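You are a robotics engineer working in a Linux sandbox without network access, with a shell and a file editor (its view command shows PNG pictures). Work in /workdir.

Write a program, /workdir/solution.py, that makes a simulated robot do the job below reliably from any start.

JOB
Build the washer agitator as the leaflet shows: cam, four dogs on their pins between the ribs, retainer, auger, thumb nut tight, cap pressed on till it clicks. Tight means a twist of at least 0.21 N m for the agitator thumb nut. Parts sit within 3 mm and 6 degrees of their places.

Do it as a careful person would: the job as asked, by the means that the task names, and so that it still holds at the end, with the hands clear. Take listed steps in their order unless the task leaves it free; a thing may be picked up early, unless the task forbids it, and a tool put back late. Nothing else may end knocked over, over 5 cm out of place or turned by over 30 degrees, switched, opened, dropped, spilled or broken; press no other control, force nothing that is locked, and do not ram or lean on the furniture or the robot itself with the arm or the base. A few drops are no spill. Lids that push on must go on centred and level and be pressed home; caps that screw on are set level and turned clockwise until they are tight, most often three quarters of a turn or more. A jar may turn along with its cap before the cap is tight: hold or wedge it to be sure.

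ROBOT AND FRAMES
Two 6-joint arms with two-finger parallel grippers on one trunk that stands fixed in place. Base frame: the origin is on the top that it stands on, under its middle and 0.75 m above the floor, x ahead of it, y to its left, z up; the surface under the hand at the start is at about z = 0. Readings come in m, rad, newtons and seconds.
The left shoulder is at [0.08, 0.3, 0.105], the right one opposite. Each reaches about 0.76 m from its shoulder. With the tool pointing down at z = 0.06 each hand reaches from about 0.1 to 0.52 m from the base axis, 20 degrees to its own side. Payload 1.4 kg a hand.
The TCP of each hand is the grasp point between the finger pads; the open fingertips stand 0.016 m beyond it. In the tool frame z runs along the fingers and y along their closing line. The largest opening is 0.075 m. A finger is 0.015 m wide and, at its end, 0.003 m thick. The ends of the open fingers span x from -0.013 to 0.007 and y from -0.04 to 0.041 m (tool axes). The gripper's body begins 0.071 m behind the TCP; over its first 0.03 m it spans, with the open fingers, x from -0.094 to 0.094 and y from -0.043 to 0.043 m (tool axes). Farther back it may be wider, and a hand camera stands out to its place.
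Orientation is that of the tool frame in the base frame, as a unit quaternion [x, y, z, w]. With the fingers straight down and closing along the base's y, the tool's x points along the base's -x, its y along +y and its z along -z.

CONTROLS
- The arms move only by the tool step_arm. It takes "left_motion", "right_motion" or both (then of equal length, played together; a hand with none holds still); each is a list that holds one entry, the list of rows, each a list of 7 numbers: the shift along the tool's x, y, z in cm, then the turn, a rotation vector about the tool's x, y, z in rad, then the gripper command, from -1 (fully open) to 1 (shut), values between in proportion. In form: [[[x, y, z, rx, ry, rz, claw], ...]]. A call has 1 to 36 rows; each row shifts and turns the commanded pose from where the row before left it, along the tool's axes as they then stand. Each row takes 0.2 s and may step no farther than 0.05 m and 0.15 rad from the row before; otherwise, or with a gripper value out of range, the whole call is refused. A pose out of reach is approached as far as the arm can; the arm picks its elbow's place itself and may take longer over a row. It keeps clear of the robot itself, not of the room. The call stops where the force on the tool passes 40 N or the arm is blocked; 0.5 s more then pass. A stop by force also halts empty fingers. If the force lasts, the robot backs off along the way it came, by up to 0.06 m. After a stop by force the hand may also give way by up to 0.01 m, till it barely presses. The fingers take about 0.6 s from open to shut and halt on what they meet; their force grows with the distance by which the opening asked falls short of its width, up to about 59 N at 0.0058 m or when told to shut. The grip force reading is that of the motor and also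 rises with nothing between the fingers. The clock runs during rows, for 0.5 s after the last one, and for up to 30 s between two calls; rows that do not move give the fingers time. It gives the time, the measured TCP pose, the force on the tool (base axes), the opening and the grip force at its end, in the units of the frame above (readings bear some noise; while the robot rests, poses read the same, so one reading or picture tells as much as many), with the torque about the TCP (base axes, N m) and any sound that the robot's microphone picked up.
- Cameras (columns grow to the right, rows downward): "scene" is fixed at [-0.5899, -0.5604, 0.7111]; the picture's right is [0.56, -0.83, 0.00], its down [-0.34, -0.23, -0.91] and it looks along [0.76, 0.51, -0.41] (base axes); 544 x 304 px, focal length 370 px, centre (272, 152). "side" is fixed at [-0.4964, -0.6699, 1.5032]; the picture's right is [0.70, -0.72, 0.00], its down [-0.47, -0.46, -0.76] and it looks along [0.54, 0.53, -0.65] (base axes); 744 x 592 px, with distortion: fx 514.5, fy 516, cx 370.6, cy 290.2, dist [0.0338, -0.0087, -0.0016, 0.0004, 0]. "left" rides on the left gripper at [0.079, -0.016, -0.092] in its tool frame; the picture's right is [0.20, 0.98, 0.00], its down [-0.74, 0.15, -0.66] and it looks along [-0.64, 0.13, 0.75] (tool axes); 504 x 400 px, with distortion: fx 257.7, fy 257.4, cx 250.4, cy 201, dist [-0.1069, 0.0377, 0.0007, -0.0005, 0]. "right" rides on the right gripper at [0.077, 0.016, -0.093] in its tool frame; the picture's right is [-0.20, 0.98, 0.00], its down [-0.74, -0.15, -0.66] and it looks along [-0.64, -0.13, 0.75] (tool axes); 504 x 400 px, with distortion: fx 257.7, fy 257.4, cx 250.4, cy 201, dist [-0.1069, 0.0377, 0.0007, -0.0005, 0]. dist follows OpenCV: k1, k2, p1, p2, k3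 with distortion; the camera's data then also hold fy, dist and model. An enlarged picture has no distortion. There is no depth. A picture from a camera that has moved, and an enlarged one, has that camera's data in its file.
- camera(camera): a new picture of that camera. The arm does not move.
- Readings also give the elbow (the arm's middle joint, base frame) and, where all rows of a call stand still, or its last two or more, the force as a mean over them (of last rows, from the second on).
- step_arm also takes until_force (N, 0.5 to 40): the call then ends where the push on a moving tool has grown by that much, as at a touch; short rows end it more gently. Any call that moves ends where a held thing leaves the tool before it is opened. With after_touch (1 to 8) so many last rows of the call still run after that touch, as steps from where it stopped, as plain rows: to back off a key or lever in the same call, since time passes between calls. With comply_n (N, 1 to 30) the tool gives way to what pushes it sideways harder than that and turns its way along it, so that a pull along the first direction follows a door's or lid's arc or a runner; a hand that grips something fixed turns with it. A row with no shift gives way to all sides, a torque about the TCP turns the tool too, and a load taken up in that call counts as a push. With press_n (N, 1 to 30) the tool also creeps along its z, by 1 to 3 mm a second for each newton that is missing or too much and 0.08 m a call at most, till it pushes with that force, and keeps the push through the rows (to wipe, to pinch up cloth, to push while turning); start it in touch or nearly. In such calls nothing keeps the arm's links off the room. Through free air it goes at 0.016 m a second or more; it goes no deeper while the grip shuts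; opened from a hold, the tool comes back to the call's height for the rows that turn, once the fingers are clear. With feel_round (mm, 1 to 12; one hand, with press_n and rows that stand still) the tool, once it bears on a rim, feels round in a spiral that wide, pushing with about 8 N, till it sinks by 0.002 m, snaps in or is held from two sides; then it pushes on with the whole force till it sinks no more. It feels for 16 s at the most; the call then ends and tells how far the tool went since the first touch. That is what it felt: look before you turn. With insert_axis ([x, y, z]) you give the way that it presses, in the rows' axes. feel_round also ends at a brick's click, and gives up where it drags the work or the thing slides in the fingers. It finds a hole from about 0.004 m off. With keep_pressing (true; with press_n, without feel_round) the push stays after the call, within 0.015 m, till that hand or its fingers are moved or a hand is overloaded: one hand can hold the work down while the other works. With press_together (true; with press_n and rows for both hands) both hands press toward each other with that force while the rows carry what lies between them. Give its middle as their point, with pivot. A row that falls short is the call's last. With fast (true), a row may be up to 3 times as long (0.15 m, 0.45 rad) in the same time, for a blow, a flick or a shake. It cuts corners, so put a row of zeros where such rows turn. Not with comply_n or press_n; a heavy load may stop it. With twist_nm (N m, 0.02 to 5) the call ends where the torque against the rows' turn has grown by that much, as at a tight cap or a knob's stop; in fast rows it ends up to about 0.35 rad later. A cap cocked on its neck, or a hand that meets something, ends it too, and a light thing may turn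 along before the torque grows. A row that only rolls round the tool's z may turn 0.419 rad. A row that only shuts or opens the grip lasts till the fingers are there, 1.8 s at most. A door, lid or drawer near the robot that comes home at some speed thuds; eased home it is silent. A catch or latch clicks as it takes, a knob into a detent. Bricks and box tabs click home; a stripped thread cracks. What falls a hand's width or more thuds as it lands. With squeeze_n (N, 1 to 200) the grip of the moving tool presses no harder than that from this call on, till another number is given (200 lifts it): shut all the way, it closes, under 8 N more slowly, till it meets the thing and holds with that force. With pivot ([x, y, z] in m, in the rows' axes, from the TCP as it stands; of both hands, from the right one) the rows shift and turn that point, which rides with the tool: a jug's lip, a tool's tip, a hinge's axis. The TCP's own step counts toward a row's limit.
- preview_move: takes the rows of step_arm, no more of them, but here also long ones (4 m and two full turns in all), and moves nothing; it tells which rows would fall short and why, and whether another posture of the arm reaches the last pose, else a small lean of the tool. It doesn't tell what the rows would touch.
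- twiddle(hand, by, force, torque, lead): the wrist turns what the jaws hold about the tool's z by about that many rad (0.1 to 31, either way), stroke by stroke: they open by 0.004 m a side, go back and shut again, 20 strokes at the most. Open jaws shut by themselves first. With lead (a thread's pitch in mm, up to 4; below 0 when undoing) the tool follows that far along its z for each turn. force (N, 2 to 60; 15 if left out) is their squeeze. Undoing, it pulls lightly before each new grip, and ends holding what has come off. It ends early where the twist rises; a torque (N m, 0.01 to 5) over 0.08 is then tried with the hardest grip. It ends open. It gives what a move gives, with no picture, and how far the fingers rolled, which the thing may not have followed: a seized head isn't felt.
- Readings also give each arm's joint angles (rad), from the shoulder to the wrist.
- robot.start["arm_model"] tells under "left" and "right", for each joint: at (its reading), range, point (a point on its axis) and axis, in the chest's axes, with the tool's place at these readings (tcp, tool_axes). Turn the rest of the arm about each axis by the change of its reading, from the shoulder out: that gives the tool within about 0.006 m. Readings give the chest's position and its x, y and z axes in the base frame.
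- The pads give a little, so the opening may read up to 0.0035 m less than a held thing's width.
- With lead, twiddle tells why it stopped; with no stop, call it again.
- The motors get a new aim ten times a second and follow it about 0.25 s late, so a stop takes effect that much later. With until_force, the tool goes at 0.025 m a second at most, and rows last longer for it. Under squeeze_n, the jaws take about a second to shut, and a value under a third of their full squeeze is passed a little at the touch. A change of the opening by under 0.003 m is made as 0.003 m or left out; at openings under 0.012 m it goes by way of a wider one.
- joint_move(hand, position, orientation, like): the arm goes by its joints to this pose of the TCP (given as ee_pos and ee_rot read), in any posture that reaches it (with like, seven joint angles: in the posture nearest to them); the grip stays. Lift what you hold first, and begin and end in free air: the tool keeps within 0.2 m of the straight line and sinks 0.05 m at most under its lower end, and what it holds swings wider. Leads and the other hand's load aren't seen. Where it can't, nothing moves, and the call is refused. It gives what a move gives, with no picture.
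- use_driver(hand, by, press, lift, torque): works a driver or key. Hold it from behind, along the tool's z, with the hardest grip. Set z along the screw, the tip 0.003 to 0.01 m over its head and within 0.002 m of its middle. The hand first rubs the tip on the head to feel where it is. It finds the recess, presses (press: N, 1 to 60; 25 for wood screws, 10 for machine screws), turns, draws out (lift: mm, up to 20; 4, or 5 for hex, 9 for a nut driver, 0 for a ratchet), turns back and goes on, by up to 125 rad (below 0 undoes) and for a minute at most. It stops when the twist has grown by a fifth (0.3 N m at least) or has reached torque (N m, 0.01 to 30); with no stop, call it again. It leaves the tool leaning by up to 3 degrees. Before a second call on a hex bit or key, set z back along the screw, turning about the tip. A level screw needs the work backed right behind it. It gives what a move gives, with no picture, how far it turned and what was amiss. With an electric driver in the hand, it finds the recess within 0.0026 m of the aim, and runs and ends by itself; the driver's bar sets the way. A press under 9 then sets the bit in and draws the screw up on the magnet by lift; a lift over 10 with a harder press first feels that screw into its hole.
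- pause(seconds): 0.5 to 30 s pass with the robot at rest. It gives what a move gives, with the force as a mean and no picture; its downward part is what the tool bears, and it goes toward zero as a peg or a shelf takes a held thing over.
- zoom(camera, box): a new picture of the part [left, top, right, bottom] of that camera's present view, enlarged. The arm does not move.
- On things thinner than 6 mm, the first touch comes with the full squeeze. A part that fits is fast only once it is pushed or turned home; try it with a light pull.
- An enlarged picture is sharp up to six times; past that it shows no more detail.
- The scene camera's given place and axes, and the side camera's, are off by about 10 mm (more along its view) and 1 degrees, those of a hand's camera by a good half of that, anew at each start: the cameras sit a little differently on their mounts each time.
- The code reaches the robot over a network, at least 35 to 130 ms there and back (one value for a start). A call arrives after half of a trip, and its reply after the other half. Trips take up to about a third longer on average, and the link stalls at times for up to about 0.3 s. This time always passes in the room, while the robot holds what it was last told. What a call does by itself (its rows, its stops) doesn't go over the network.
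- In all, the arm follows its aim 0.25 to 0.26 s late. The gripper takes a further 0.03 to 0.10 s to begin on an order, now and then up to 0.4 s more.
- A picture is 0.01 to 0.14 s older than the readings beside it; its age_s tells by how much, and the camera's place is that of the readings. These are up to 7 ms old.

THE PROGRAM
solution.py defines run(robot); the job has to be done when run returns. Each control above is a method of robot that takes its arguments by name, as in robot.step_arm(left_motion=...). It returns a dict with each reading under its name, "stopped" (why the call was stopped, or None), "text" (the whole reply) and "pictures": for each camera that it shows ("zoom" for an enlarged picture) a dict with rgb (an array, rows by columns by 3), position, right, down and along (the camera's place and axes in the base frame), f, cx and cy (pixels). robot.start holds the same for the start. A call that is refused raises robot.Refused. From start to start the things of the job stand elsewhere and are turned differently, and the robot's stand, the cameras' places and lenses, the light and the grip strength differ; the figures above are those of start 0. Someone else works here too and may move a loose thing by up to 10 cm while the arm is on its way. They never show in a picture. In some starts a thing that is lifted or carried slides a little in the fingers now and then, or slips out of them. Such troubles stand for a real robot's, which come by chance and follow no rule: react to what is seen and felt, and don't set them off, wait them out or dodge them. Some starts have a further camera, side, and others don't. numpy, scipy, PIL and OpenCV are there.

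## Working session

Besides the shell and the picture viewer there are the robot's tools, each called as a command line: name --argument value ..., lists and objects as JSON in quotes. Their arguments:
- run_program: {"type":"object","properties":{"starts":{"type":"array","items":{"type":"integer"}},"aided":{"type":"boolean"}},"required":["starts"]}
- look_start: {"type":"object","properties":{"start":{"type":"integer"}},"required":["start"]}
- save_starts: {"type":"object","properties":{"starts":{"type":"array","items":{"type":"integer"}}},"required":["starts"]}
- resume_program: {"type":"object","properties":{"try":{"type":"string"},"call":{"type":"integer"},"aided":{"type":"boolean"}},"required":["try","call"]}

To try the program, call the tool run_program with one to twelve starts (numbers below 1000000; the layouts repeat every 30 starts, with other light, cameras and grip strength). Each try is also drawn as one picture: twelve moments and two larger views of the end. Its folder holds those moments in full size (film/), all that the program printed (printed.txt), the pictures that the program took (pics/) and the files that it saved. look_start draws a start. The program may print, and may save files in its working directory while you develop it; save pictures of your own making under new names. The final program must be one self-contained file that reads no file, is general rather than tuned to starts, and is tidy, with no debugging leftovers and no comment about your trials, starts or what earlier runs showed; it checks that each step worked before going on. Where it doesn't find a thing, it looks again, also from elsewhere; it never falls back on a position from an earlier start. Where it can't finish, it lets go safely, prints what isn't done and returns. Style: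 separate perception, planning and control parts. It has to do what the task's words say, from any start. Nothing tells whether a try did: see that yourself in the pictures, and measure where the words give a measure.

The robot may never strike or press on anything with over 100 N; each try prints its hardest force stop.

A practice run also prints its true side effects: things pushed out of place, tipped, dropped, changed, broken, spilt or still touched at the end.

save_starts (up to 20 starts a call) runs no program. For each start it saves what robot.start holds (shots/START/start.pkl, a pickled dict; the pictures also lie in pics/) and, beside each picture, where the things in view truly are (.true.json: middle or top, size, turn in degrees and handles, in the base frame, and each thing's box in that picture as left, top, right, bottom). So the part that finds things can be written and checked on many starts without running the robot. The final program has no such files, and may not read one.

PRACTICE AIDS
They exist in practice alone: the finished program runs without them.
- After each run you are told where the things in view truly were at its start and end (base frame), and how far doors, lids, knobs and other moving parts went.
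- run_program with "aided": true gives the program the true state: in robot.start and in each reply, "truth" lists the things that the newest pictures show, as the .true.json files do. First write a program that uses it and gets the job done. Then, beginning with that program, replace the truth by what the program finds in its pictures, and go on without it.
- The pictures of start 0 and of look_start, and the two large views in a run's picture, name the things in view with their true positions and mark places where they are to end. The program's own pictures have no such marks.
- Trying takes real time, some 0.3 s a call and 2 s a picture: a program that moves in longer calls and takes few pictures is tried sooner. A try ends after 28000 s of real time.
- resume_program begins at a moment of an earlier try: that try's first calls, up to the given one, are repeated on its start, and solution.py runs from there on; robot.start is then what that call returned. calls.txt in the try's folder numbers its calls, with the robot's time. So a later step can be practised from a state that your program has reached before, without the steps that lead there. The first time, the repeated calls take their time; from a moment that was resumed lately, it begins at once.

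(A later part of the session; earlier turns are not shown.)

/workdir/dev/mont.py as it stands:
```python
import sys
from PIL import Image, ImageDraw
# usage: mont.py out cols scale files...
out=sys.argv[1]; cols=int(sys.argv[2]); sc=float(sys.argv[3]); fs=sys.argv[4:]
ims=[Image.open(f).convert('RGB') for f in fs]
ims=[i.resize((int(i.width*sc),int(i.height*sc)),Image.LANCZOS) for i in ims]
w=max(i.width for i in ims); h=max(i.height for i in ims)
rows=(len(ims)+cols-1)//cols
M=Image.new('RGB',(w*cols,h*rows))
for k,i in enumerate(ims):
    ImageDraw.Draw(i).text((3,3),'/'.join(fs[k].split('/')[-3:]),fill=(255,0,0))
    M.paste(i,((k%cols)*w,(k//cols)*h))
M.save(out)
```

```bash
cd /workdir; d=$(ls -d runs/* | tail -1); cat $d/printed.txt; ls $d/pics | wc -l
```

```text
/workdir/runs/004_start0 True ['Refused', 'start']
start 0.0 [0.3952, 0.2956, 0.1155] [-179.7   -1.4  180. ] [-0.1, -0.7, -0.1] [0.009, 0.442, 0.0, 1.325, 1.4, 1.564, 0.009] None ['scene', 'right', 'left', 'side']
time_s: 0.8
left_ee_pos: [0.3952, 0.2956, 0.1155]
left_ee_rot: [0.0, 1.0, -0.003, -0.012]
left_force: [-0.5, -0.5, -0.9]
left_mean force: [-0.04, 0.01, -0.04]
left_torque: [0.03, 0.0, -0.01]
left_opening: 0.075
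left_gripper_force: 0.1
left_joint angles: [0.009, 0.442, 0.0, 1.325, 1.4, 1.564, 0.009]
left_elbow: [0.1929, 0.2989, 0.3439]
right_ee_pos: [0.3968, -0.2954, 0.1212]
right_ee_rot: [-0.001, 1.0, 0.004, -0.015]
right_force: [0.5, -0.4, 0.7]
right_mean force: [0.11, 0.25, -0.27]
right_torque: [0.02, 0.01, -0.01]
right_opening: 0.075
right_gripper_force: 0.1
right_joint angles: [0.009, 0.457, 0.0, 1.283, 1.433, 1.562, 0.007]
right_elbow: [0.196, -0.299, 0.3419]
left joints allow a turn about the tool's z of: [2.094, -2.094]
chest position: [0.0001, -0.0001, 0.1049]
chest axes: [[1.0, 0.0, 0.0], [0.0, 1.0, 0.0], [0.0, 0.0, 1.0]]
dict_keys(['stopped', 'text', 'time_s', 'left_ee_pos', 'left_ee_rot', 'left_force', 'left_mean force', 'left_torque', 'left_opening', 'left_gripper_force', 'left_joint angles', 'left_elbow', 'right_ee_pos', 'right_ee_rot', 'right_force', 'right_mean force', 'right_torque', 'right_opening', 'right_gripper_force', 'right_joint angles', 'right_elbow', "left joints allow a turn about the tool's z of", 'chest position', 'chest axes', 'pictures'])
zero 0.8 [0.3952, 0.2956, 0.1155] [-179.7   -1.4  180. ] [-0.5, -0.5, -0.9] [0.009, 0.442, 0.0, 1.325, 1.4, 1.564, 0.009] None []
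zero 1.5 [0.3952, 0.2956, 0.1155] [-179.7   -1.4  180. ] [0.2, -0.8, 1.2] [0.009, 0.442, 0.0, 1.325, 1.4, 1.564, 0.009] None []
zero 2.3 [0.3952, 0.2956, 0.1155] [-179.7   -1.4  180. ] [-0.4, 0.8, -0.1] [0.009, 0.442, 0.0, 1.325, 1.4, 1.564, 0.009] None []
y+1 3.0 [0.3952, 0.2959, 0.1155] [-179.7   -1.4  180. ] [1.6, -0.2, 1.3] [0.007, 0.442, 0.0, 1.325, 1.4, 1.564, 0.009] None []
y+1 3.8 [0.3951, 0.2965, 0.1156] [-179.7   -1.4  180. ] [-0.6, -0.7, 0.2] [0.007, 0.442, 0.0, 1.325, 1.4, 1.564, 0.007] None []
y+1 4.6 [0.3951, 0.2973, 0.1157] [-179.7   -1.4  180. ] [1.1, 0.0, 0.0] [0.003, 0.442, 0.0, 1.325, 1.4, 1.564, 0.005] None []
y+1 5.3 [0.3952, 0.2978, 0.1158] [-179.7   -1.4  180. ] [0.7, -0.2, -0.5] [0.002, 0.442, 0.0, 1.325, 1.4, 1.564, 0.003] None []
y+1 6.1 [0.3951, 0.2994, 0.1156] [-179.7   -1.4  180. ] [-0.5, -0.1, -1.7] [-0.002, 0.443, 0.0, 1.323, 1.4, 1.564, -0.002] None []
y+1 6.9 [0.395, 0.3007, 0.1158] [-179.7   -1.4  180. ] [-1.1, -0.6, -0.8] [-0.005, 0.443, 0.0, 1.323, 1.4, 1.564, -0.003] None []
y+1 7.6 [0.395, 0.3013, 0.1157] [-179.7   -1.4  180. ] [0.0, -0.4, -0.5] [-0.007, 0.442, 0.0, 1.325, 1.4, 1.564, -0.007] None []
y+1 8.4 [0.395, 0.3018, 0.1157] [-179.7   -1.4  180. ] [0.9, -1.0, 0.6] [-0.009, 0.442, 0.0, 1.325, 1.4, 1.564, -0.007] None []
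y-1 9.1 [0.3951, 0.302, 0.1156] [-179.7   -1.4  180. ] [-1.0, -0.2, 0.4] [-0.009, 0.443, 0.0, 1.323, 1.4, 1.564, -0.007] None []
y-1 9.9 [0.3949, 0.3016, 0.1157] [-179.7   -1.5  180. ] [-1.6, -0.4, -1.4] [-0.007, 0.442, 0.0, 1.323, 1.401, 1.564, -0.007] None []
y-1 10.6 [0.395, 0.3006, 0.1159] [-179.7   -1.4  179.9] [-0.5, 0.4, -0.1] [-0.005, 0.442, 0.0, 1.325, 1.4, 1.564, -0.007] None []
y-1 11.4 [0.395, 0.3007, 0.1159] [-179.7   -1.4  180. ] [-1.7, -0.7, -1.3] [-0.005, 0.442, 0.0, 1.325, 1.4, 1.564, -0.005] None []
y-1 12.1 [0.3951, 0.3001, 0.1157] [-179.7   -1.4  180. ] [0.0, 0.9, 0.5] [-0.003, 0.442, 0.0, 1.325, 1.4, 1.564, -0.003] None []
y-1 12.9 [0.3949, 0.2991, 0.1158] [-179.7   -1.4  180. ] [-0.8, -0.7, -0.8] [0.0, 0.443, 0.0, 1.325, 1.4, 1.564, -0.002] None []
y-1 13.6 [0.3951, 0.2983, 0.1158] [-179.7   -1.4  179.9] [-1.0, 0.3, 0.1] [0.002, 0.442, 0.0, 1.325, 1.4, 1.564, 0.0] None []
y-1 14.4 [0.395, 0.2974, 0.1158] [-179.7   -1.4  180. ] [-0.2, -0.6, -0.3] [0.003, 0.442, 0.0, 1.325, 1.4, 1.564, 0.003] None []
y-1 15.2 [0.3949, 0.2968, 0.116] [-179.7   -1.4  179.9] [0.6, 1.8, 0.3] [0.005, 0.442, 0.0, 1.325, 1.4, 1.564, 0.005] None []
y-1 15.9 [0.3949, 0.296, 0.1156] [-179.7   -1.4  179.9] [0.9, 0.2, -0.7] [0.007, 0.442, 0.0, 1.325, 1.4, 1.564, 0.007] None []
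y-1 16.7 [0.3952, 0.2944, 0.1158] [-179.7   -1.4  180. ] [1.1, 0.8, 0.1] [0.012, 0.442, 0.0, 1.325, 1.4, 1.564, 0.01] None []
y-1 17.4 [0.395, 0.2934, 0.1157] [-179.7   -1.4  180. ] [1.6, 1.5, 1.6] [0.014, 0.442, 0.0, 1.325, 1.4, 1.564, 0.014] None []
x+1 18.2 [0.3948, 0.2932, 0.1156] [-179.7   -1.4  180. ] [1.8, 0.6, 1.4] [0.016, 0.442, 0.0, 1.325, 1.4, 1.564, 0.014] None []
x+1 18.9 [0.3937, 0.2933, 0.1147] [-179.5   -1.7  180. ] [3.6, -0.7, 1.0] [0.016, 0.442, 0.0, 1.33, 1.4, 1.564, 0.014] None []
x+1 19.7 [0.3927, 0.2933, 0.114] [-179.5   -1.8  180. ] [2.6, 0.5, 1.2] [0.016, 0.44, 0.0, 1.337, 1.398, 1.564, 0.014] None []
x+1 20.4 [0.3914, 0.2932, 0.1135] [-179.5   -2.1  180. ] [3.1, 0.9, 0.1] [0.016, 0.436, 0.0, 1.344, 1.396, 1.564, 0.014] None []
x+1 21.4 [0.3901, 0.2931, 0.1132] [-179.5   -2.1  180. ] [4.2, 0.4, 0.8] [0.016, 0.431, 0.0, 1.351, 1.393, 1.564, 0.014] None []
x+1 22.1 [0.389, 0.2932, 0.1139] [-179.5   -2.1  180. ] [4.1, 0.1, 1.4] [0.016, 0.426, 0.0, 1.356, 1.393, 1.564, 0.016] None []
x+1 22.9 [0.389, 0.2933, 0.1139] [-179.5   -2.1  180. ] [3.2, 0.4, 1.0] [0.016, 0.426, 0.0, 1.356, 1.393, 1.564, 0.016] None []
x+1 23.6 [0.3876, 0.2931, 0.1134] [-179.5   -2.1  180. ] [4.1, -0.1, 1.6] [0.016, 0.421, 0.0, 1.365, 1.391, 1.564, 0.016] None []
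x-1 24.4 [0.3877, 0.2931, 0.1134] [-179.5   -2.1  180. ] [2.1, 0.3, -0.8] [0.016, 0.422, 0.0, 1.365, 1.391, 1.564, 0.014] None []
x-1 25.1 [0.3877, 0.2931, 0.1134] [-179.7   -2.1  180. ] [-0.8, 0.7, -1.0] [0.016, 0.422, 0.0, 1.365, 1.391, 1.564, 0.016] None []
x-1 25.9 [0.3884, 0.2932, 0.1147] [-179.5   -1.9  180. ] [-4.1, 0.5, -1.7] [0.014, 0.422, 0.0, 1.358, 1.393, 1.564, 0.014] None []
x-1 26.6 [0.3885, 0.2932, 0.1147] [-179.5   -1.9  180. ] [-2.4, 0.3, -1.7] [0.014, 0.422, 0.0, 1.358, 1.393, 1.564, 0.014] None []
x-1 27.4 [0.3897, 0.293, 0.1155] [-179.5   -1.6  180. ] [-3.0, -0.3, -1.1] [0.016, 0.422, 0.0, 1.354, 1.393, 1.564, 0.016] None []
x-1 28.1 [0.3903, 0.2932, 0.116] [-179.5   -1.5  180. ] [-3.5, 0.3, -1.9] [0.014, 0.424, 0.0, 1.351, 1.393, 1.564, 0.016] None []
x-1 28.9 [0.3924, 0.293, 0.1169] [-179.5   -1.3  180. ] [-2.5, 1.2, -2.4] [0.016, 0.428, 0.0, 1.339, 1.396, 1.564, 0.016] None []
x-1 29.7 [0.3934, 0.2927, 0.1168] [-179.5   -1.3  180. ] [-4.5, -0.6, -1.9] [0.016, 0.431, 0.0, 1.335, 1.396, 1.564, 0.016] None []
x-1 30.4 [0.3946, 0.2927, 0.1167] [-179.5   -1.1  180. ] [-5.6, -0.1, -2.8] [0.016, 0.436, 0.0, 1.328, 1.398, 1.564, 0.016] None []
x-1 31.2 [0.3957, 0.2929, 0.1169] [-179.5   -1.1  180. ] [-3.6, 0.8, -2.5] [0.016, 0.44, 0.0, 1.321, 1.4, 1.564, 0.016] None []
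x-1 31.9 [0.3968, 0.2927, 0.1169] [-179.5   -1.1  180. ] [-3.7, 0.1, -1.3] [0.016, 0.443, 0.0, 1.316, 1.401, 1.564, 0.016] None []
x-1 32.7 [0.3977, 0.2928, 0.1168] [-179.5   -1.1  180. ] [-3.6, 0.8, -1.0] [0.016, 0.449, 0.0, 1.309, 1.403, 1.564, 0.016] None []
z+1 33.4 [0.3978, 0.2928, 0.1168] [-179.5   -1.1  180. ] [-2.0, -0.2, 0.0] [0.016, 0.449, 0.0, 1.309, 1.401, 1.564, 0.016] None []
z+1 34.2 [0.398, 0.2926, 0.1163] [-179.5   -1.1  180. ] [-2.6, 0.1, -0.5] [0.016, 0.45, 0.0, 1.309, 1.401, 1.564, 0.016] None []
z+1 34.9 [0.398, 0.2923, 0.1161] [-179.5   -1.1  180. ] [-1.7, 0.6, -0.5] [0.016, 0.45, 0.0, 1.309, 1.401, 1.564, 0.016] None []
z+1 35.7 [0.3991, 0.2926, 0.1159] [-179.5   -0.9  180. ] [-1.6, 0.8, 0.4] [0.016, 0.45, 0.0, 1.311, 1.396, 1.564, 0.016] None []
z+1 36.5 [0.399, 0.2927, 0.1159] [-179.5   -0.9  180. ] [0.2, 0.2, -0.1] [0.016, 0.45, 0.0, 1.311, 1.396, 1.564, 0.016] None []
z+1 37.2 [0.3989, 0.2927, 0.1139] [-179.5   -1.   180. ] [-0.6, -0.1, 1.4] [0.016, 0.45, 0.0, 1.318, 1.391, 1.564, 0.016] None []
z+1 38.0 [0.3995, 0.2928, 0.1134] [-179.5   -0.8  180. ] [0.6, -0.6, 0.1] [0.016, 0.452, 0.0, 1.318, 1.386, 1.564, 0.016] None []
z+1 38.8 [0.3989, 0.2929, 0.1123] [-179.5   -0.9  180. ] [0.7, -0.1, 1.3] [0.016, 0.45, 0.0, 1.323, 1.384, 1.564, 0.016] None []
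z-1 39.5 [0.3988, 0.2929, 0.1123] [-179.5   -1.   180. ] [-0.3, -0.1, 1.3] [0.016, 0.45, 0.0, 1.323, 1.384, 1.564, 0.016] None []
z-1 40.3 [0.3988, 0.2926, 0.1123] [-179.5   -1.   180. ] [-1.3, 0.6, 0.4] [0.016, 0.452, 0.0, 1.323, 1.384, 1.564, 0.016] None []
z-1 41.0 [0.3987, 0.2925, 0.1123] [-179.5   -1.   180. ] [-1.1, 0.9, -0.1] [0.017, 0.452, 0.0, 1.323, 1.384, 1.564, 0.016] None []
z-1 41.8 [0.3986, 0.2925, 0.1123] [-179.7   -1.   180. ] [-4.3, 0.3, -2.0] [0.016, 0.452, 0.0, 1.323, 1.386, 1.564, 0.016] None []
z-1 42.5 [0.3982, 0.2927, 0.113] [-179.7   -1.1  180. ] [-0.5, 0.6, 0.8] [0.016, 0.452, 0.0, 1.321, 1.391, 1.564, 0.016] None []
z-1 43.3 [0.3981, 0.2933, 0.1137] [-179.5   -1.3 -179.9] [-6.3, -0.4, -2.5] [0.014, 0.452, 0.0, 1.318, 1.395, 1.564, 0.016] None []
z-1 44.0 [0.3978, 0.2925, 0.1146] [-179.5   -1.3  180. ] [-2.9, -0.1, -1.8] [0.016, 0.452, 0.0, 1.314, 1.398, 1.564, 0.016] None []
z-1 44.8 [0.3984, 0.2928, 0.116] [-179.7   -1.1  180. ] [-4.0, -0.2, -1.4] [0.016, 0.452, 0.0, 1.307, 1.401, 1.564, 0.016] None []
z-1 45.5 [0.3983, 0.2928, 0.1174] [-179.7   -1.1  180. ] [-2.7, -0.3, -1.2] [0.016, 0.452, 0.0, 1.302, 1.408, 1.564, 0.016] None []
z-1 46.3 [0.3988, 0.2922, 0.1192] [-179.7   -1.1  180. ] [-0.8, -0.8, 0.8] [0.017, 0.454, 0.0, 1.293, 1.414, 1.564, 0.017] None []
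z-1 47.1 [0.3981, 0.2932, 0.1194] [-179.7   -1.1 -179.9] [-2.1, -0.2, 0.1] [0.014, 0.454, 0.0, 1.293, 1.417, 1.564, 0.016] None []
z-1 47.8 [0.3983, 0.2929, 0.1197] [-179.7   -1.3 -179.9] [-3.6, 0.6, -0.4] [0.016, 0.454, 0.0, 1.29, 1.419, 1.564, 0.016] None []
pause 50.4 [0.3984, 0.2929, 0.1197] [-179.5   -1.3 -179.9] [-2.6, -0.3, -2.0] [0.016, 0.456, 0.0, 1.288, 1.419, 1.564, 0.016] None []
left hand would fall short: row 1 (row 1: joint 4 at its end (1 is at the shoulder); short by 0.074 m and 0.0 rad; no clear posture reaches the last pose from here; it does with the tool turned by [0.0, -0.262, 0.0] rad about the base axes)
8
```

```bash
cd /workdir; cat > dev/lib.py <<'E'
import numpy as np, pickle, cv2, sys
from scipy.spatial.transform import Rotation as Rot
from kin import Kin
def pose(r,h):
    T=np.eye(4);T[:3,:3]=Rot.from_quat(r[h+'_ee_rot']).as_matrix();T[:3,3]=r[h+'_ee_pos'];return T
def tool(p,yaw=0,pitch=0,roll=0):
    """yaw: heading of the fingers' forward (-x) side; pitch: fingers lean forward (camera goes under)"""
    T=np.eye(4);T[:3,:3]=Rot.from_euler('ZYX',[yaw,-pitch,roll],degrees=True).as_matrix()@np.diag([-1,1,-1.]);T[:3,3]=p;return T
def project(pic,P):
    P=np.atleast_2d(P)-pic['position'];R=np.array([pic['right'],pic['down'],pic['along']])
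    c=P@R.T;x=c[:,0]/c[:,2];y=c[:,1]/c[:,2]
    if 'dist' in pic:
        k1,k2,p1,p2,k3=pic['dist'];r2=x*x+y*y;g=1+k1*r2+k2*r2*r2+k3*r2**3
        x,y=x*g+2*p1*x*y+p2*(r2+2*x*x),y*g+p1*(r2+2*y*y)+2*p2*x*y
    return np.c_[pic['f']*x+pic['cx'],pic.get('fy',pic['f'])*y+pic['cy']]
class Bot:
    def __init__(s,robot):
        s.r=robot;s.last=robot.start;s.cmd={h:pose(s.last,h) for h in('left','right')}
        s.grip={h:1-2*s.last[h+'_opening']/0.075 for h in('left','right')};s.log=[];s.cam={};s.n=0
        s.grip={h:float(np.clip(g,-1,1)) for h,g in s.grip.items()}
        for h in('left','right'):
            p=robot.start.get('pictures',{}).get(h)
            if p is None: p=s.call('camera',camera=h)['pictures'][h]
            T=pose(s.last,h);s.cam[h]=dict(p);s.cam[h].pop('rgb')
            s.cam[h]['position']=T[:3,:3].T@(p['position']-T[:3,3])
            for k in('right','down','along'):s.cam[h][k]=T[:3,:3].T@p[k]
    def call(s,name,**k):
        r=getattr(s.r,name)(**k);s.n+=1
        if 'left_ee_pos' in r:s.last=r
        s.log.append((name,k,r,{h:s.cmd[h].copy() for h in s.cmd}));return r
    def save(s):pickle.dump((s.r.start,s.log),open('log.pkl','wb'))
    def T(s,h):return pose(s.last,h)
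    def show(s,tag,h):
        r=s.last;T=s.T(h);C=s.cmd[h]
        print(s.n,tag,h,r['time_s'],np.round(T[:3,3]*1e3,1),'err',np.round((T[:3,3]-C[:3,3])*1e3,1),np.round(Rot.from_matrix(T[:3,:3]@C[:3,:3].T).as_rotvec(degrees=True),1),'F',r[h+'_force'],'op',r[h+'_opening'],r[h+'_gripper_force'],r['stopped'] or '')
    def rows(s,A,B,g,step=0.03,turn=0.14):
        rv=Rot.from_matrix(A[:3,:3].T@B[:3,:3]).as_rotvec();d=B[:3,3]-A[:3,3]
        n=max(1,int(np.ceil(max(np.linalg.norm(d)/step,np.linalg.norm(rv)/turn))));out=[]
        for i in range(n):
            R=A[:3,:3]@Rot.from_rotvec(rv*i/n).as_matrix()
            out.append([*(R.T@d/n*100),*(rv/n),g])
        return [[float(x) for x in r] for r in out]
    def move(s,h,*Ts,g=None,step=0.03,turn=0.14,hold=0,**k):
        if g is not None:s.grip[h]=g
        rows=[];A=s.cmd[h]
        for B in Ts:rows+=s.rows(A,B,s.grip[h],step,turn);A=B
        rows+=[[0,0,0,0,0,0,s.grip[h]]]*hold
        s.cmd[h]=A.copy()
        for i in range(0,len(rows),36):
            r=s.call('step_arm',**{h+'_motion':[rows[i:i+36]]},**k)
            if r['stopped']:break
        return r
    def shift(s,h,d,**k):
        T=s.cmd[h].copy();T[:3,3]+=d;return s.move(h,T,**k)
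    def jmove(s,h,T):
        s.cmd[h]=T.copy()
        return s.call('joint_move',hand=h,position=[float(x) for x in T[:3,3]],orientation=[float(x) for x in Rot.from_matrix(T[:3,:3]).as_quat()])
    def setgrip(s,h,g,**k):
        s.grip[h]=g;return s.call('step_arm',**{h+'_motion':[[[0,0,0,0,0,0,g]]]},**k)
    def camnow(s,h):
        if h not in s.cam:return s.r.start['pictures'][h]
        c=dict(s.cam[h]);T=s.T(h);c['position']=T[:3,:3]@c['position']+T[:3,3]
        for k in('right','down','along'):c[k]=T[:3,:3]@c[k]
        return c
    def pic(s,h):return s.call('camera',camera=h)['pictures'][h]
    def zoom(s,h,P,rad):
        c=s.camnow(h);u,v=project(c,P)[0];d=(np.array(P)-c['position'])@c['along'];W,H=(504,400) if h in s.cam else c['rgb'].shape[1::-1]
        hh=min(max(rad*c['f']/d,H/12),H/2);hw=hh*W/H
        u=np.clip(u,hw,W-hw);v=np.clip(v,hh,H-hh)
        return s.call('zoom',camera=h,box=[float(u-hw),float(v-hh),float(u+hw),float(v+hh)])['pictures']['zoom']
E
cat > solution.py <<'E'
import sys; sys.path.insert(0,'/workdir/dev')
from lib import *
def run(robot):
    b=Bot(robot);h='left'
    cam=[0.269,0.341,0.02]
    for p,yaw,pitch in [([0.33,0.35,0.07],0,0),([0.27,0.341,0.07],0,0),([0.269,0.30,0.07],-90,0),([0.269,0.40,0.07],90,0),([0.24,0.341,0.07],0,25)]:
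        b.jmove(h,tool(p,yaw,pitch));b.show('j',h);b.pic(h);b.zoom(h,cam,0.052)
    dog=[0.375,0.269,0.015]
    for p,yaw,pitch in [([0.44,0.28,0.045],0,0),([0.375,0.269,0.045],0,0),([0.375,0.269,0.045],-90,0),([0.375,0.33,0.045],90,0)]:
        b.move(h,tool(p,yaw,pitch));b.show('m',h);b.zoom(h,dog,0.02)
    b.move(h,tool([0.28,0.225,0.06]));b.show('m',h);b.zoom(h,[0.283,0.225,0.017],0.05)
    b.move(h,tool([0.33,0.235,0.06]));b.show('m',h);b.zoom(h,[0.283,0.225,0.017],0.05)
    b.save()
E
cat > dev/last.sh <<'E'
ls -d /workdir/runs/* | tail -1
E
```

```text
(no output)
```

run_program --starts '[0]'

```text
start 0: the program crashed; ended at 5 s after 13 calls; force stops 0; side effects: none; picture: runs/005_start0/film.png
truly, at the start (base frame, m): agitator base middle [0.231, -0.101, 0.076], turned 102.0 degrees; agitator cam middle [0.269, 0.341, 0.026], turned -83.0 degrees; agitator dog middle [0.362, 0.372, 0.015], turned 7.0 degrees; agitator dog middle [0.369, 0.321, 0.015], turned 7.0 degrees; agitator dog middle [0.375, 0.269, 0.015], turned 7.0 degrees; agitator dog middle [0.382, 0.207, 0.015], turned -155.0 degrees; dog retainer middle [0.283, 0.225, 0.017], turned -83.0 degrees; agitator auger middle [0.341, -0.356, 0.05], turned -100.0 degrees; agitator thumb nut middle [0.294, -0.453, 0.016], turned 180.0 degrees; agitator cap middle [0.364, -0.474, 0.024], turned -100.0 degrees; dog parts board middle [0.32, 0.288, 0.006], turned -83.0 degrees; spray bottle middle [0.544, -0.332, 0.135], turned 21.0 degrees; spray bottle trigger middle [0.51, -0.345, 0.225], turned to -0.0 degrees (shut 0.0, open 20.0); auger parts board middle [0.334, -0.395, 0.006], turned -100.0 degrees; dish sponge middle [0.619, 0.249, 0.016]; carrot top middle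 [0.605, -0.475, 0.012], turned -154.0 degrees
truly, at the end (base frame, m): agitator base middle [0.231, -0.101, 0.076], turned 102.0 degrees; agitator cam middle [0.269, 0.341, 0.026], turned -83.0 degrees; agitator dog middle [0.362, 0.372, 0.015], turned 7.0 degrees; agitator dog middle [0.369, 0.321, 0.015], turned 7.0 degrees; agitator dog middle [0.375, 0.269, 0.015], turned 7.0 degrees; agitator dog middle [0.382, 0.207, 0.015], turned -155.0 degrees; dog retainer middle [0.283, 0.225, 0.017], turned -83.0 degrees; agitator auger middle [0.341, -0.356, 0.05], turned -100.0 degrees; agitator thumb nut middle [0.294, -0.453, 0.016], turned 180.0 degrees; agitator cap middle [0.364, -0.474, 0.024], turned -100.0 degrees; dog parts board middle [0.32, 0.288, 0.006], turned -83.0 degrees; spray bottle middle [0.544, -0.332, 0.135], turned 21.0 degrees; spray bottle trigger middle [0.51, -0.345, 0.225], turned to -0.0 degrees (shut 0.0, open 20.0); auger parts board middle [0.334, -0.395, 0.006], turned -100.0 degrees; carrot top middle [0.605, -0.475, 0.012], turned -154.0 degrees; washing machine agitator leaflet middle [0.588, -0.043, 0.133], turned -86.0 degrees
truly, parts that move: spray bottle trigger turns from 0 (shut) to 20 (open) degrees: -0 at the start, -0 to -0 on the way, -0 at the end
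1 j left 1.1 [331.5 348.9  69. ] err [ 1.5 -1.1 -1. ] [-0.2  0.3  0.2] F [6.0, 0.2, 0.8] op 0.075 0.1 
4 j left 2.1 [273. 340.  71.] err [ 3. -1.  1.] [-0.2 -0.1  0. ] F [3.1, 0.0, 0.8] op 0.075 0.1 
7 j left 3.4 [271.7 299.3  69.9] err [ 2.7 -0.7 -0.1] [-0.3 -0.3  0.3] F [2.6, 1.0, -1.4] op 0.075 0.1 
10 j left 5.1 [266.6 398.3  69.2] err [-2.4 -1.7 -0.8] [ 0.1  0.4 -0.2] F [0.6, -0.1, 0.0] op 0.075 0.1 
Traceback (most recent call last):
  File "solution.py", line 7, in run
    b.jmove(h,tool(p,yaw,pitch));b.show('j',h);b.pic(h);b.zoom(h,cam,0.052)
    ~~~~~~~^^^^^^^^^^^^^^^^^^^^^
  File "/workdir/dev/lib.py", line 57, in jmove
    return s.call('joint_move',hand=h,position=[float(x) for x in T[:3,3]],orientation=[float(x) for x in Rot.from_matrix(T[:3,:3]).as_quat()])
           ~~~~~~^^^^^^^^^^^^^^^^^^^^^^^^^^^^^^^^^^^^^^^^^^^^^^^^^^^^^^^^^^^^^^^^^^^^^^^^^^^^^^^^^^^^^^^^^^^^^^^^^^^^^^^^^^^^^^^^^^^^^^^^^^^^^^
  File "/workdir/dev/lib.py", line 28, in call
    r=getattr(s.r,name)(**k);s.n+=1
Refused: it found no way there; nothing moved
```

```bash
cd /workdir; d=$(sh dev/last.sh); ls $d/pics/*.png; python3 dev/mont.py tmp/a.png 3 1 $d/pics/00[1-9]*left.png $d/pics/0*zoom.png; sed -i 's/,(\[0.24,0.341,0.07\],0,25)//' solution.py
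```

```text
/workdir/runs/005_start0/pics/000_left.png
/workdir/runs/005_start0/pics/000_right.png
/workdir/runs/005_start0/pics/000_scene.png
/workdir/runs/005_start0/pics/000_side.png
/workdir/runs/005_start0/pics/002_left.png
/workdir/runs/005_start0/pics/003_zoom.png
/workdir/runs/005_start0/pics/005_left.png
/workdir/runs/005_start0/pics/006_zoom.png
/workdir/runs/005_start0/pics/008_left.png
/workdir/runs/005_start0/pics/009_zoom.png
/workdir/runs/005_start0/pics/012_left.png
/workdir/runs/005_start0/pics/013_zoom.png
```

View /workdir/tmp/a.png

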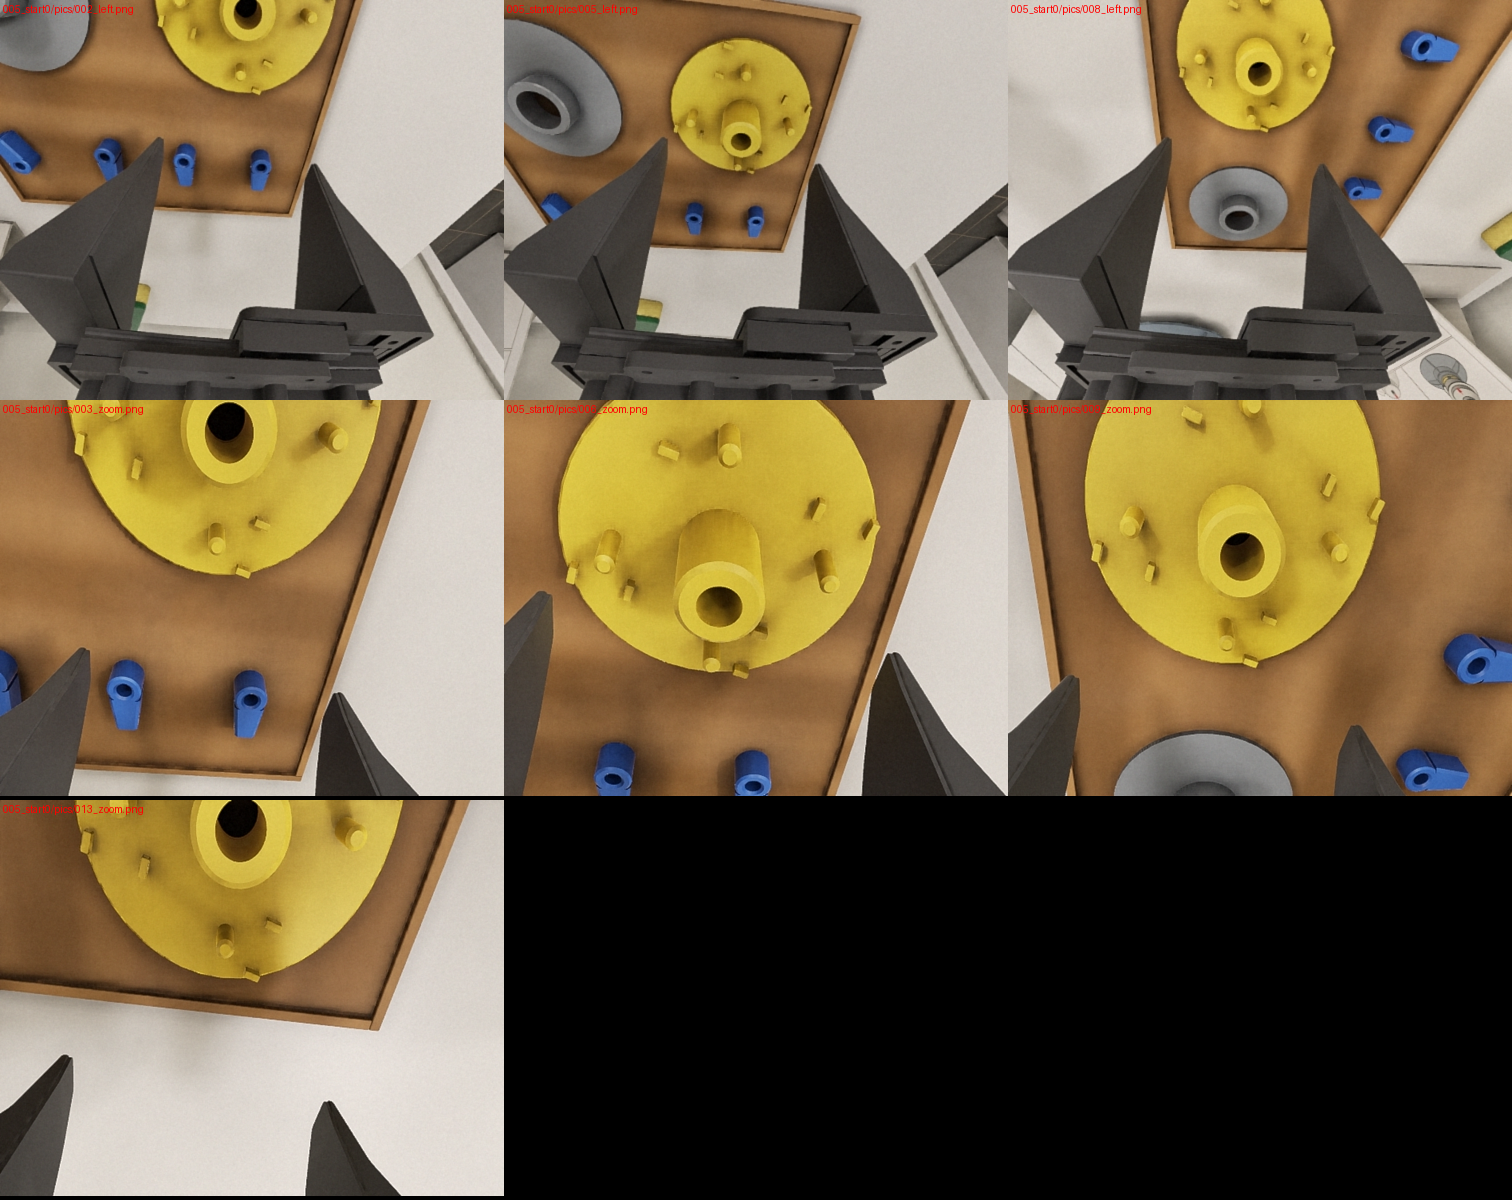

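```bash
cd /workdir; cat >> dev/lib.py <<'E'
def aim(b,h,P,dist,yaw,pitch):
    """tool pose whose camera looks at P from dist"""
    T=tool([0,0,0],yaw,pitch);c=b.cam[h];R=T[:3,:3]
    T[:3,3]=np.array(P)-R@c['along']*dist-R@c['position'];return T
E
cat > solution.py <<'E'
import sys; sys.path.insert(0,'/workdir/dev')
from lib import *
def run(robot):
    b=Bot(robot);h='left'
    def go(h,T):
        try: b.jmove(h,T)
        except robot.Refused as e: print('refused',T[:3,3]);return False
        b.show('j',h);return True
    cam=np.array([0.269,0.341,0.02])
    for yaw,pitch,d in [(90,-38,0.19),(-90,-38,0.19),(0,0,0.19),(-90,15,0.2)]:
        if go(h,aim(b,h,cam,d,yaw,pitch)): b.zoom(h,cam,0.055)
    dog=[0.375,0.269,0.015]
    for yaw,pitch,d in [(-90,-38,0.16),(90,-38,0.16),(0,0,0.165),(-90,0,0.165),(-90,20,0.17)]:
        if go(h,aim(b,h,dog,d,yaw,pitch)): b.zoom(h,dog,0.02)
    ret=[0.283,0.225,0.017]
    for yaw,pitch,d in [(-90,-38,0.18),(0,0,0.18),(-90,20,0.19)]:
        if go(h,aim(b,h,ret,d,yaw,pitch)): b.zoom(h,ret,0.05)
    go(h,tool([0.3,0.25,0.13]))
    h='right'
    base=np.array([0.231,-0.101,0.06])
    for yaw,pitch,d in [(60,20,0.25),(90,10,0.25)]:
        if go(h,aim(b,h,base+[0,0,.03],d,yaw,pitch)): b.pic(h);b.zoom(h,base+[0,0,0.03],0.075);b.zoom(h,base+[0,0,0.075],0.02)
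    go(h,tool([0.3,-0.3,0.17]))
    for P,rad,vs in [([0.341,-0.356,0.055],0.075,[(0,0,0.22),(-90,-38,0.22),(-60,20,0.25)]),([0.294,-0.453,0.016],0.02,[(90,-38,0.17),(0,0,0.18)]),([0.364,-0.474,0.024],0.035,[(0,0,0.19)])]:
        for yaw,pitch,d in vs:
            if go(h,aim(b,h,P,d,yaw,pitch)): b.zoom(h,P,rad)
    b.save()
E
```

```text
(no output)
```

run_program --starts '[0]'

```text
start 0: the program ran to its end; ended at 27 s after 45 calls; force stops 1, the hardest at 40 N; side effects: none; picture: runs/006_start0/film.png
truly, at the start (base frame, m): agitator base middle [0.231, -0.101, 0.076], turned 102.0 degrees; agitator cam middle [0.269, 0.341, 0.026], turned -83.0 degrees; agitator dog middle [0.362, 0.372, 0.015], turned 7.0 degrees; agitator dog middle [0.369, 0.321, 0.015], turned 7.0 degrees; agitator dog middle [0.375, 0.269, 0.015], turned 7.0 degrees; agitator dog middle [0.382, 0.207, 0.015], turned -155.0 degrees; dog retainer middle [0.283, 0.225, 0.017], turned -83.0 degrees; agitator auger middle [0.341, -0.356, 0.05], turned -100.0 degrees; agitator thumb nut middle [0.294, -0.453, 0.016], turned 180.0 degrees; agitator cap middle [0.364, -0.474, 0.024], turned -100.0 degrees; dog parts board middle [0.32, 0.288, 0.006], turned -83.0 degrees; spray bottle middle [0.544, -0.332, 0.135], turned 21.0 degrees; spray bottle trigger middle [0.51, -0.345, 0.225], turned to -0.0 degrees (shut 0.0, open 20.0); auger parts board middle [0.334, -0.395, 0.006], turned -100.0 degrees; dish sponge middle [0.619, 0.249, 0.016]; carrot top middle [0.605, -0.475, 0.012], turned -154.0 degrees
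truly, at the end (base frame, m): agitator base middle [0.231, -0.101, 0.076], turned 102.0 degrees; agitator cam middle [0.256, 0.306, 0.026], turned -76.0 degrees; agitator dog middle [0.36, 0.366, 0.015], turned 8.0 degrees; agitator dog middle [0.367, 0.315, 0.015], turned 8.0 degrees; agitator dog middle [0.372, 0.261, 0.015], turned 10.0 degrees; agitator dog middle [0.382, 0.201, 0.015], turned -154.0 degrees; dog retainer middle [0.277, 0.204, 0.017], turned -90.0 degrees; agitator auger middle [0.361, -0.387, 0.05], turned -94.0 degrees; agitator thumb nut middle [0.294, -0.453, 0.016], turned 180.0 degrees; agitator cap middle [0.364, -0.474, 0.024], turned -100.0 degrees; auger parts board middle [0.334, -0.395, 0.006], turned -100.0 degrees; dog parts board middle [0.319, 0.28, 0.006], turned -82.0 degrees; spray bottle middle [0.544, -0.332, 0.135], turned 21.0 degrees; spray bottle trigger middle [0.51, -0.345, 0.225], turned to -0.0 degrees (shut 0.0, open 20.0); carrot top middle [0.605, -0.475, 0.012], turned -154.0 degrees; celery stub middle [0.603, -0.517, 0.012], turned -34.0 degrees
truly, parts that move: spray bottle trigger turns from 0 (shut) to 20 (open) degrees: -0 at the start, -0 to -0 on the way, -0 at the end
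1 j left 1.2 [280.2 340.4  84.8] err [ 1.7  2.2 -2. ] [ 0.6 -0.1 -0.5] F [2.6, 0.8, 0.0] op 0.075 0.1 
3 j left 2.7 [261.1 343.   85.8] err [ 1.6 -0.8 -1. ] [-0.3 -0.   0.3] F [1.2, -0.1, 0.1] op 0.075 0.1 
5 j left 3.9 [223.3 331.1  68.9] err [-2.3 -0.4 -2. ] [ 0.   0.8 -0.3] F [1.5, 0.2, -1.2] op 0.075 0.1 
7 j left 5.4 [257.8 402.   62.5] err [-0.4 -2.2 -1.1] [0.5 0.6 0.5] F [-1.2, -1.7, 0.1] op 0.075 0.1 
9 j left 6.8 [368.6 271.   52.1] err [-0.8  0.5 -0. ] [-0.4 -0.   0.1] F [-3.7, 3.1, 0.1] op 0.075 0.0 
11 j left 8.4 [379.5 267.7  54.2] err [-1.1  0.2  2.1] [ 0.5 -0.2 -0.7] F [-3.4, -1.0, 0.9] op 0.075 0.0 
13 j left 9.6 [344.  262.9  42.9] err [-3.7  0.1 -4.2] [-0.3  1.   0.3] F [-0.1, 0.2, -1.3] op 0.075 0.1 
15 j left 10.9 [369.5 296.5  46.2] err [ 0.7  0.2 -0.9] [-0.1  0.2  0.4] F [4.0, -0.5, -0.3] op 0.075 0.1 
17 j left 11.9 [370.5 310.9  37.9] err [ 2.4  1.  -0.4] [ 0.6 -0.1  0.2] F [2.2, 0.8, 0.7] op 0.075 0.0 
19 j left 13.2 [274.  227.6  72.9] err [-0.8  0.2 -1. ] [-0.5  0.2 -0. ] F [-2.0, 3.1, 0.2] op 0.075 0.1 
21 j left 14.4 [248.  216.3  60.3] err [ 1.9 -0.5 -0.1] [ 0.3  0.  -0.5] F [0.2, 1.0, 0.4] op 0.075 0.1 
23 j left 15.9 [274.8 283.7  50.7] err [1.3 0.5 0.7] [ 0.3 -0.  -0.2] F [1.1, -1.2, -1.0] op 0.075 0.0 
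25 j left 17.3 [298.  250.5 129.4] err [-2.   0.5 -0.6] [-0.3  0.3  0.2] F [-2.3, 1.2, -3.0] op 0.075 0.1 
26 j right 18.7 [ 161.4 -188.4  151.2] err [ 0.6 -0.   1.4] [-0.   0.2 -0.3] F [2.6, 0.3, 2.7] op 0.075 0.1 
30 j right 19.9 [ 212.4 -200.7  166.8] err [-1.5 -1.  -1.3] [-0.3 -0.3 -0.3] F [-2.5, -1.1, -2.2] op 0.075 0.0 
34 j right 21.2 [ 298.9 -298.6  170. ] err [-1.1  1.4  0. ] [ 0.3 -0.1  0.3] F [-4.3, -0.5, -3.1] op 0.075 0.0 
35 j right 22.1 [ 278.7 -341.8  127. ] err [2.  1.2 0.5] [0.2 0.3 0. ] F [3.0, 1.4, 2.5] op 0.075 0.0 
refused [ 0.35402246 -0.3493734   0.15092293]
37 j right 23.5 [ 301.  -250.5  114.6] err [ 0.6  1.  -0.2] [0.1 0.4 0.1] F [2.5, 0.8, 1.3] op 0.075 0.0 
39 j right 25.2 [ 283.3 -429.8   74.1] err [-4.4 27.6 11.7] [  4.4 -21.1 -23.1] F [-2.8, -1.4, -0.5] op 0.075 0.1 stopped (right hand): the force on the tool passed its limit at 40 N (the readings are from after the stop); the commanded pose is now the measured one
41 j right 26.4 [ 254.  -444.6   56.7] err [-1.5  0.8 -0.7] [-0.5  0.1  0.5] F [-2.5, 1.6, -0.8] op 0.075 0.0 
43 j right 27.4 [ 316.8 -466.4   73.3] err [-2.3 -1.4  0.4] [-0.2 -0.1 -0.1] F [-5.0, 2.0, -1.5] op 0.075 0.0
```

```bash
cd /workdir; d=$(sh dev/last.sh); fs=($d/pics/0*zoom.png); echo ${#fs[@]}; python3 dev/mont.py tmp/a.png 3 1 ${fs[@]:0:12};python3 dev/mont.py tmp/b.png 3 1 ${fs[@]:12:12}
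```

```text
21
```

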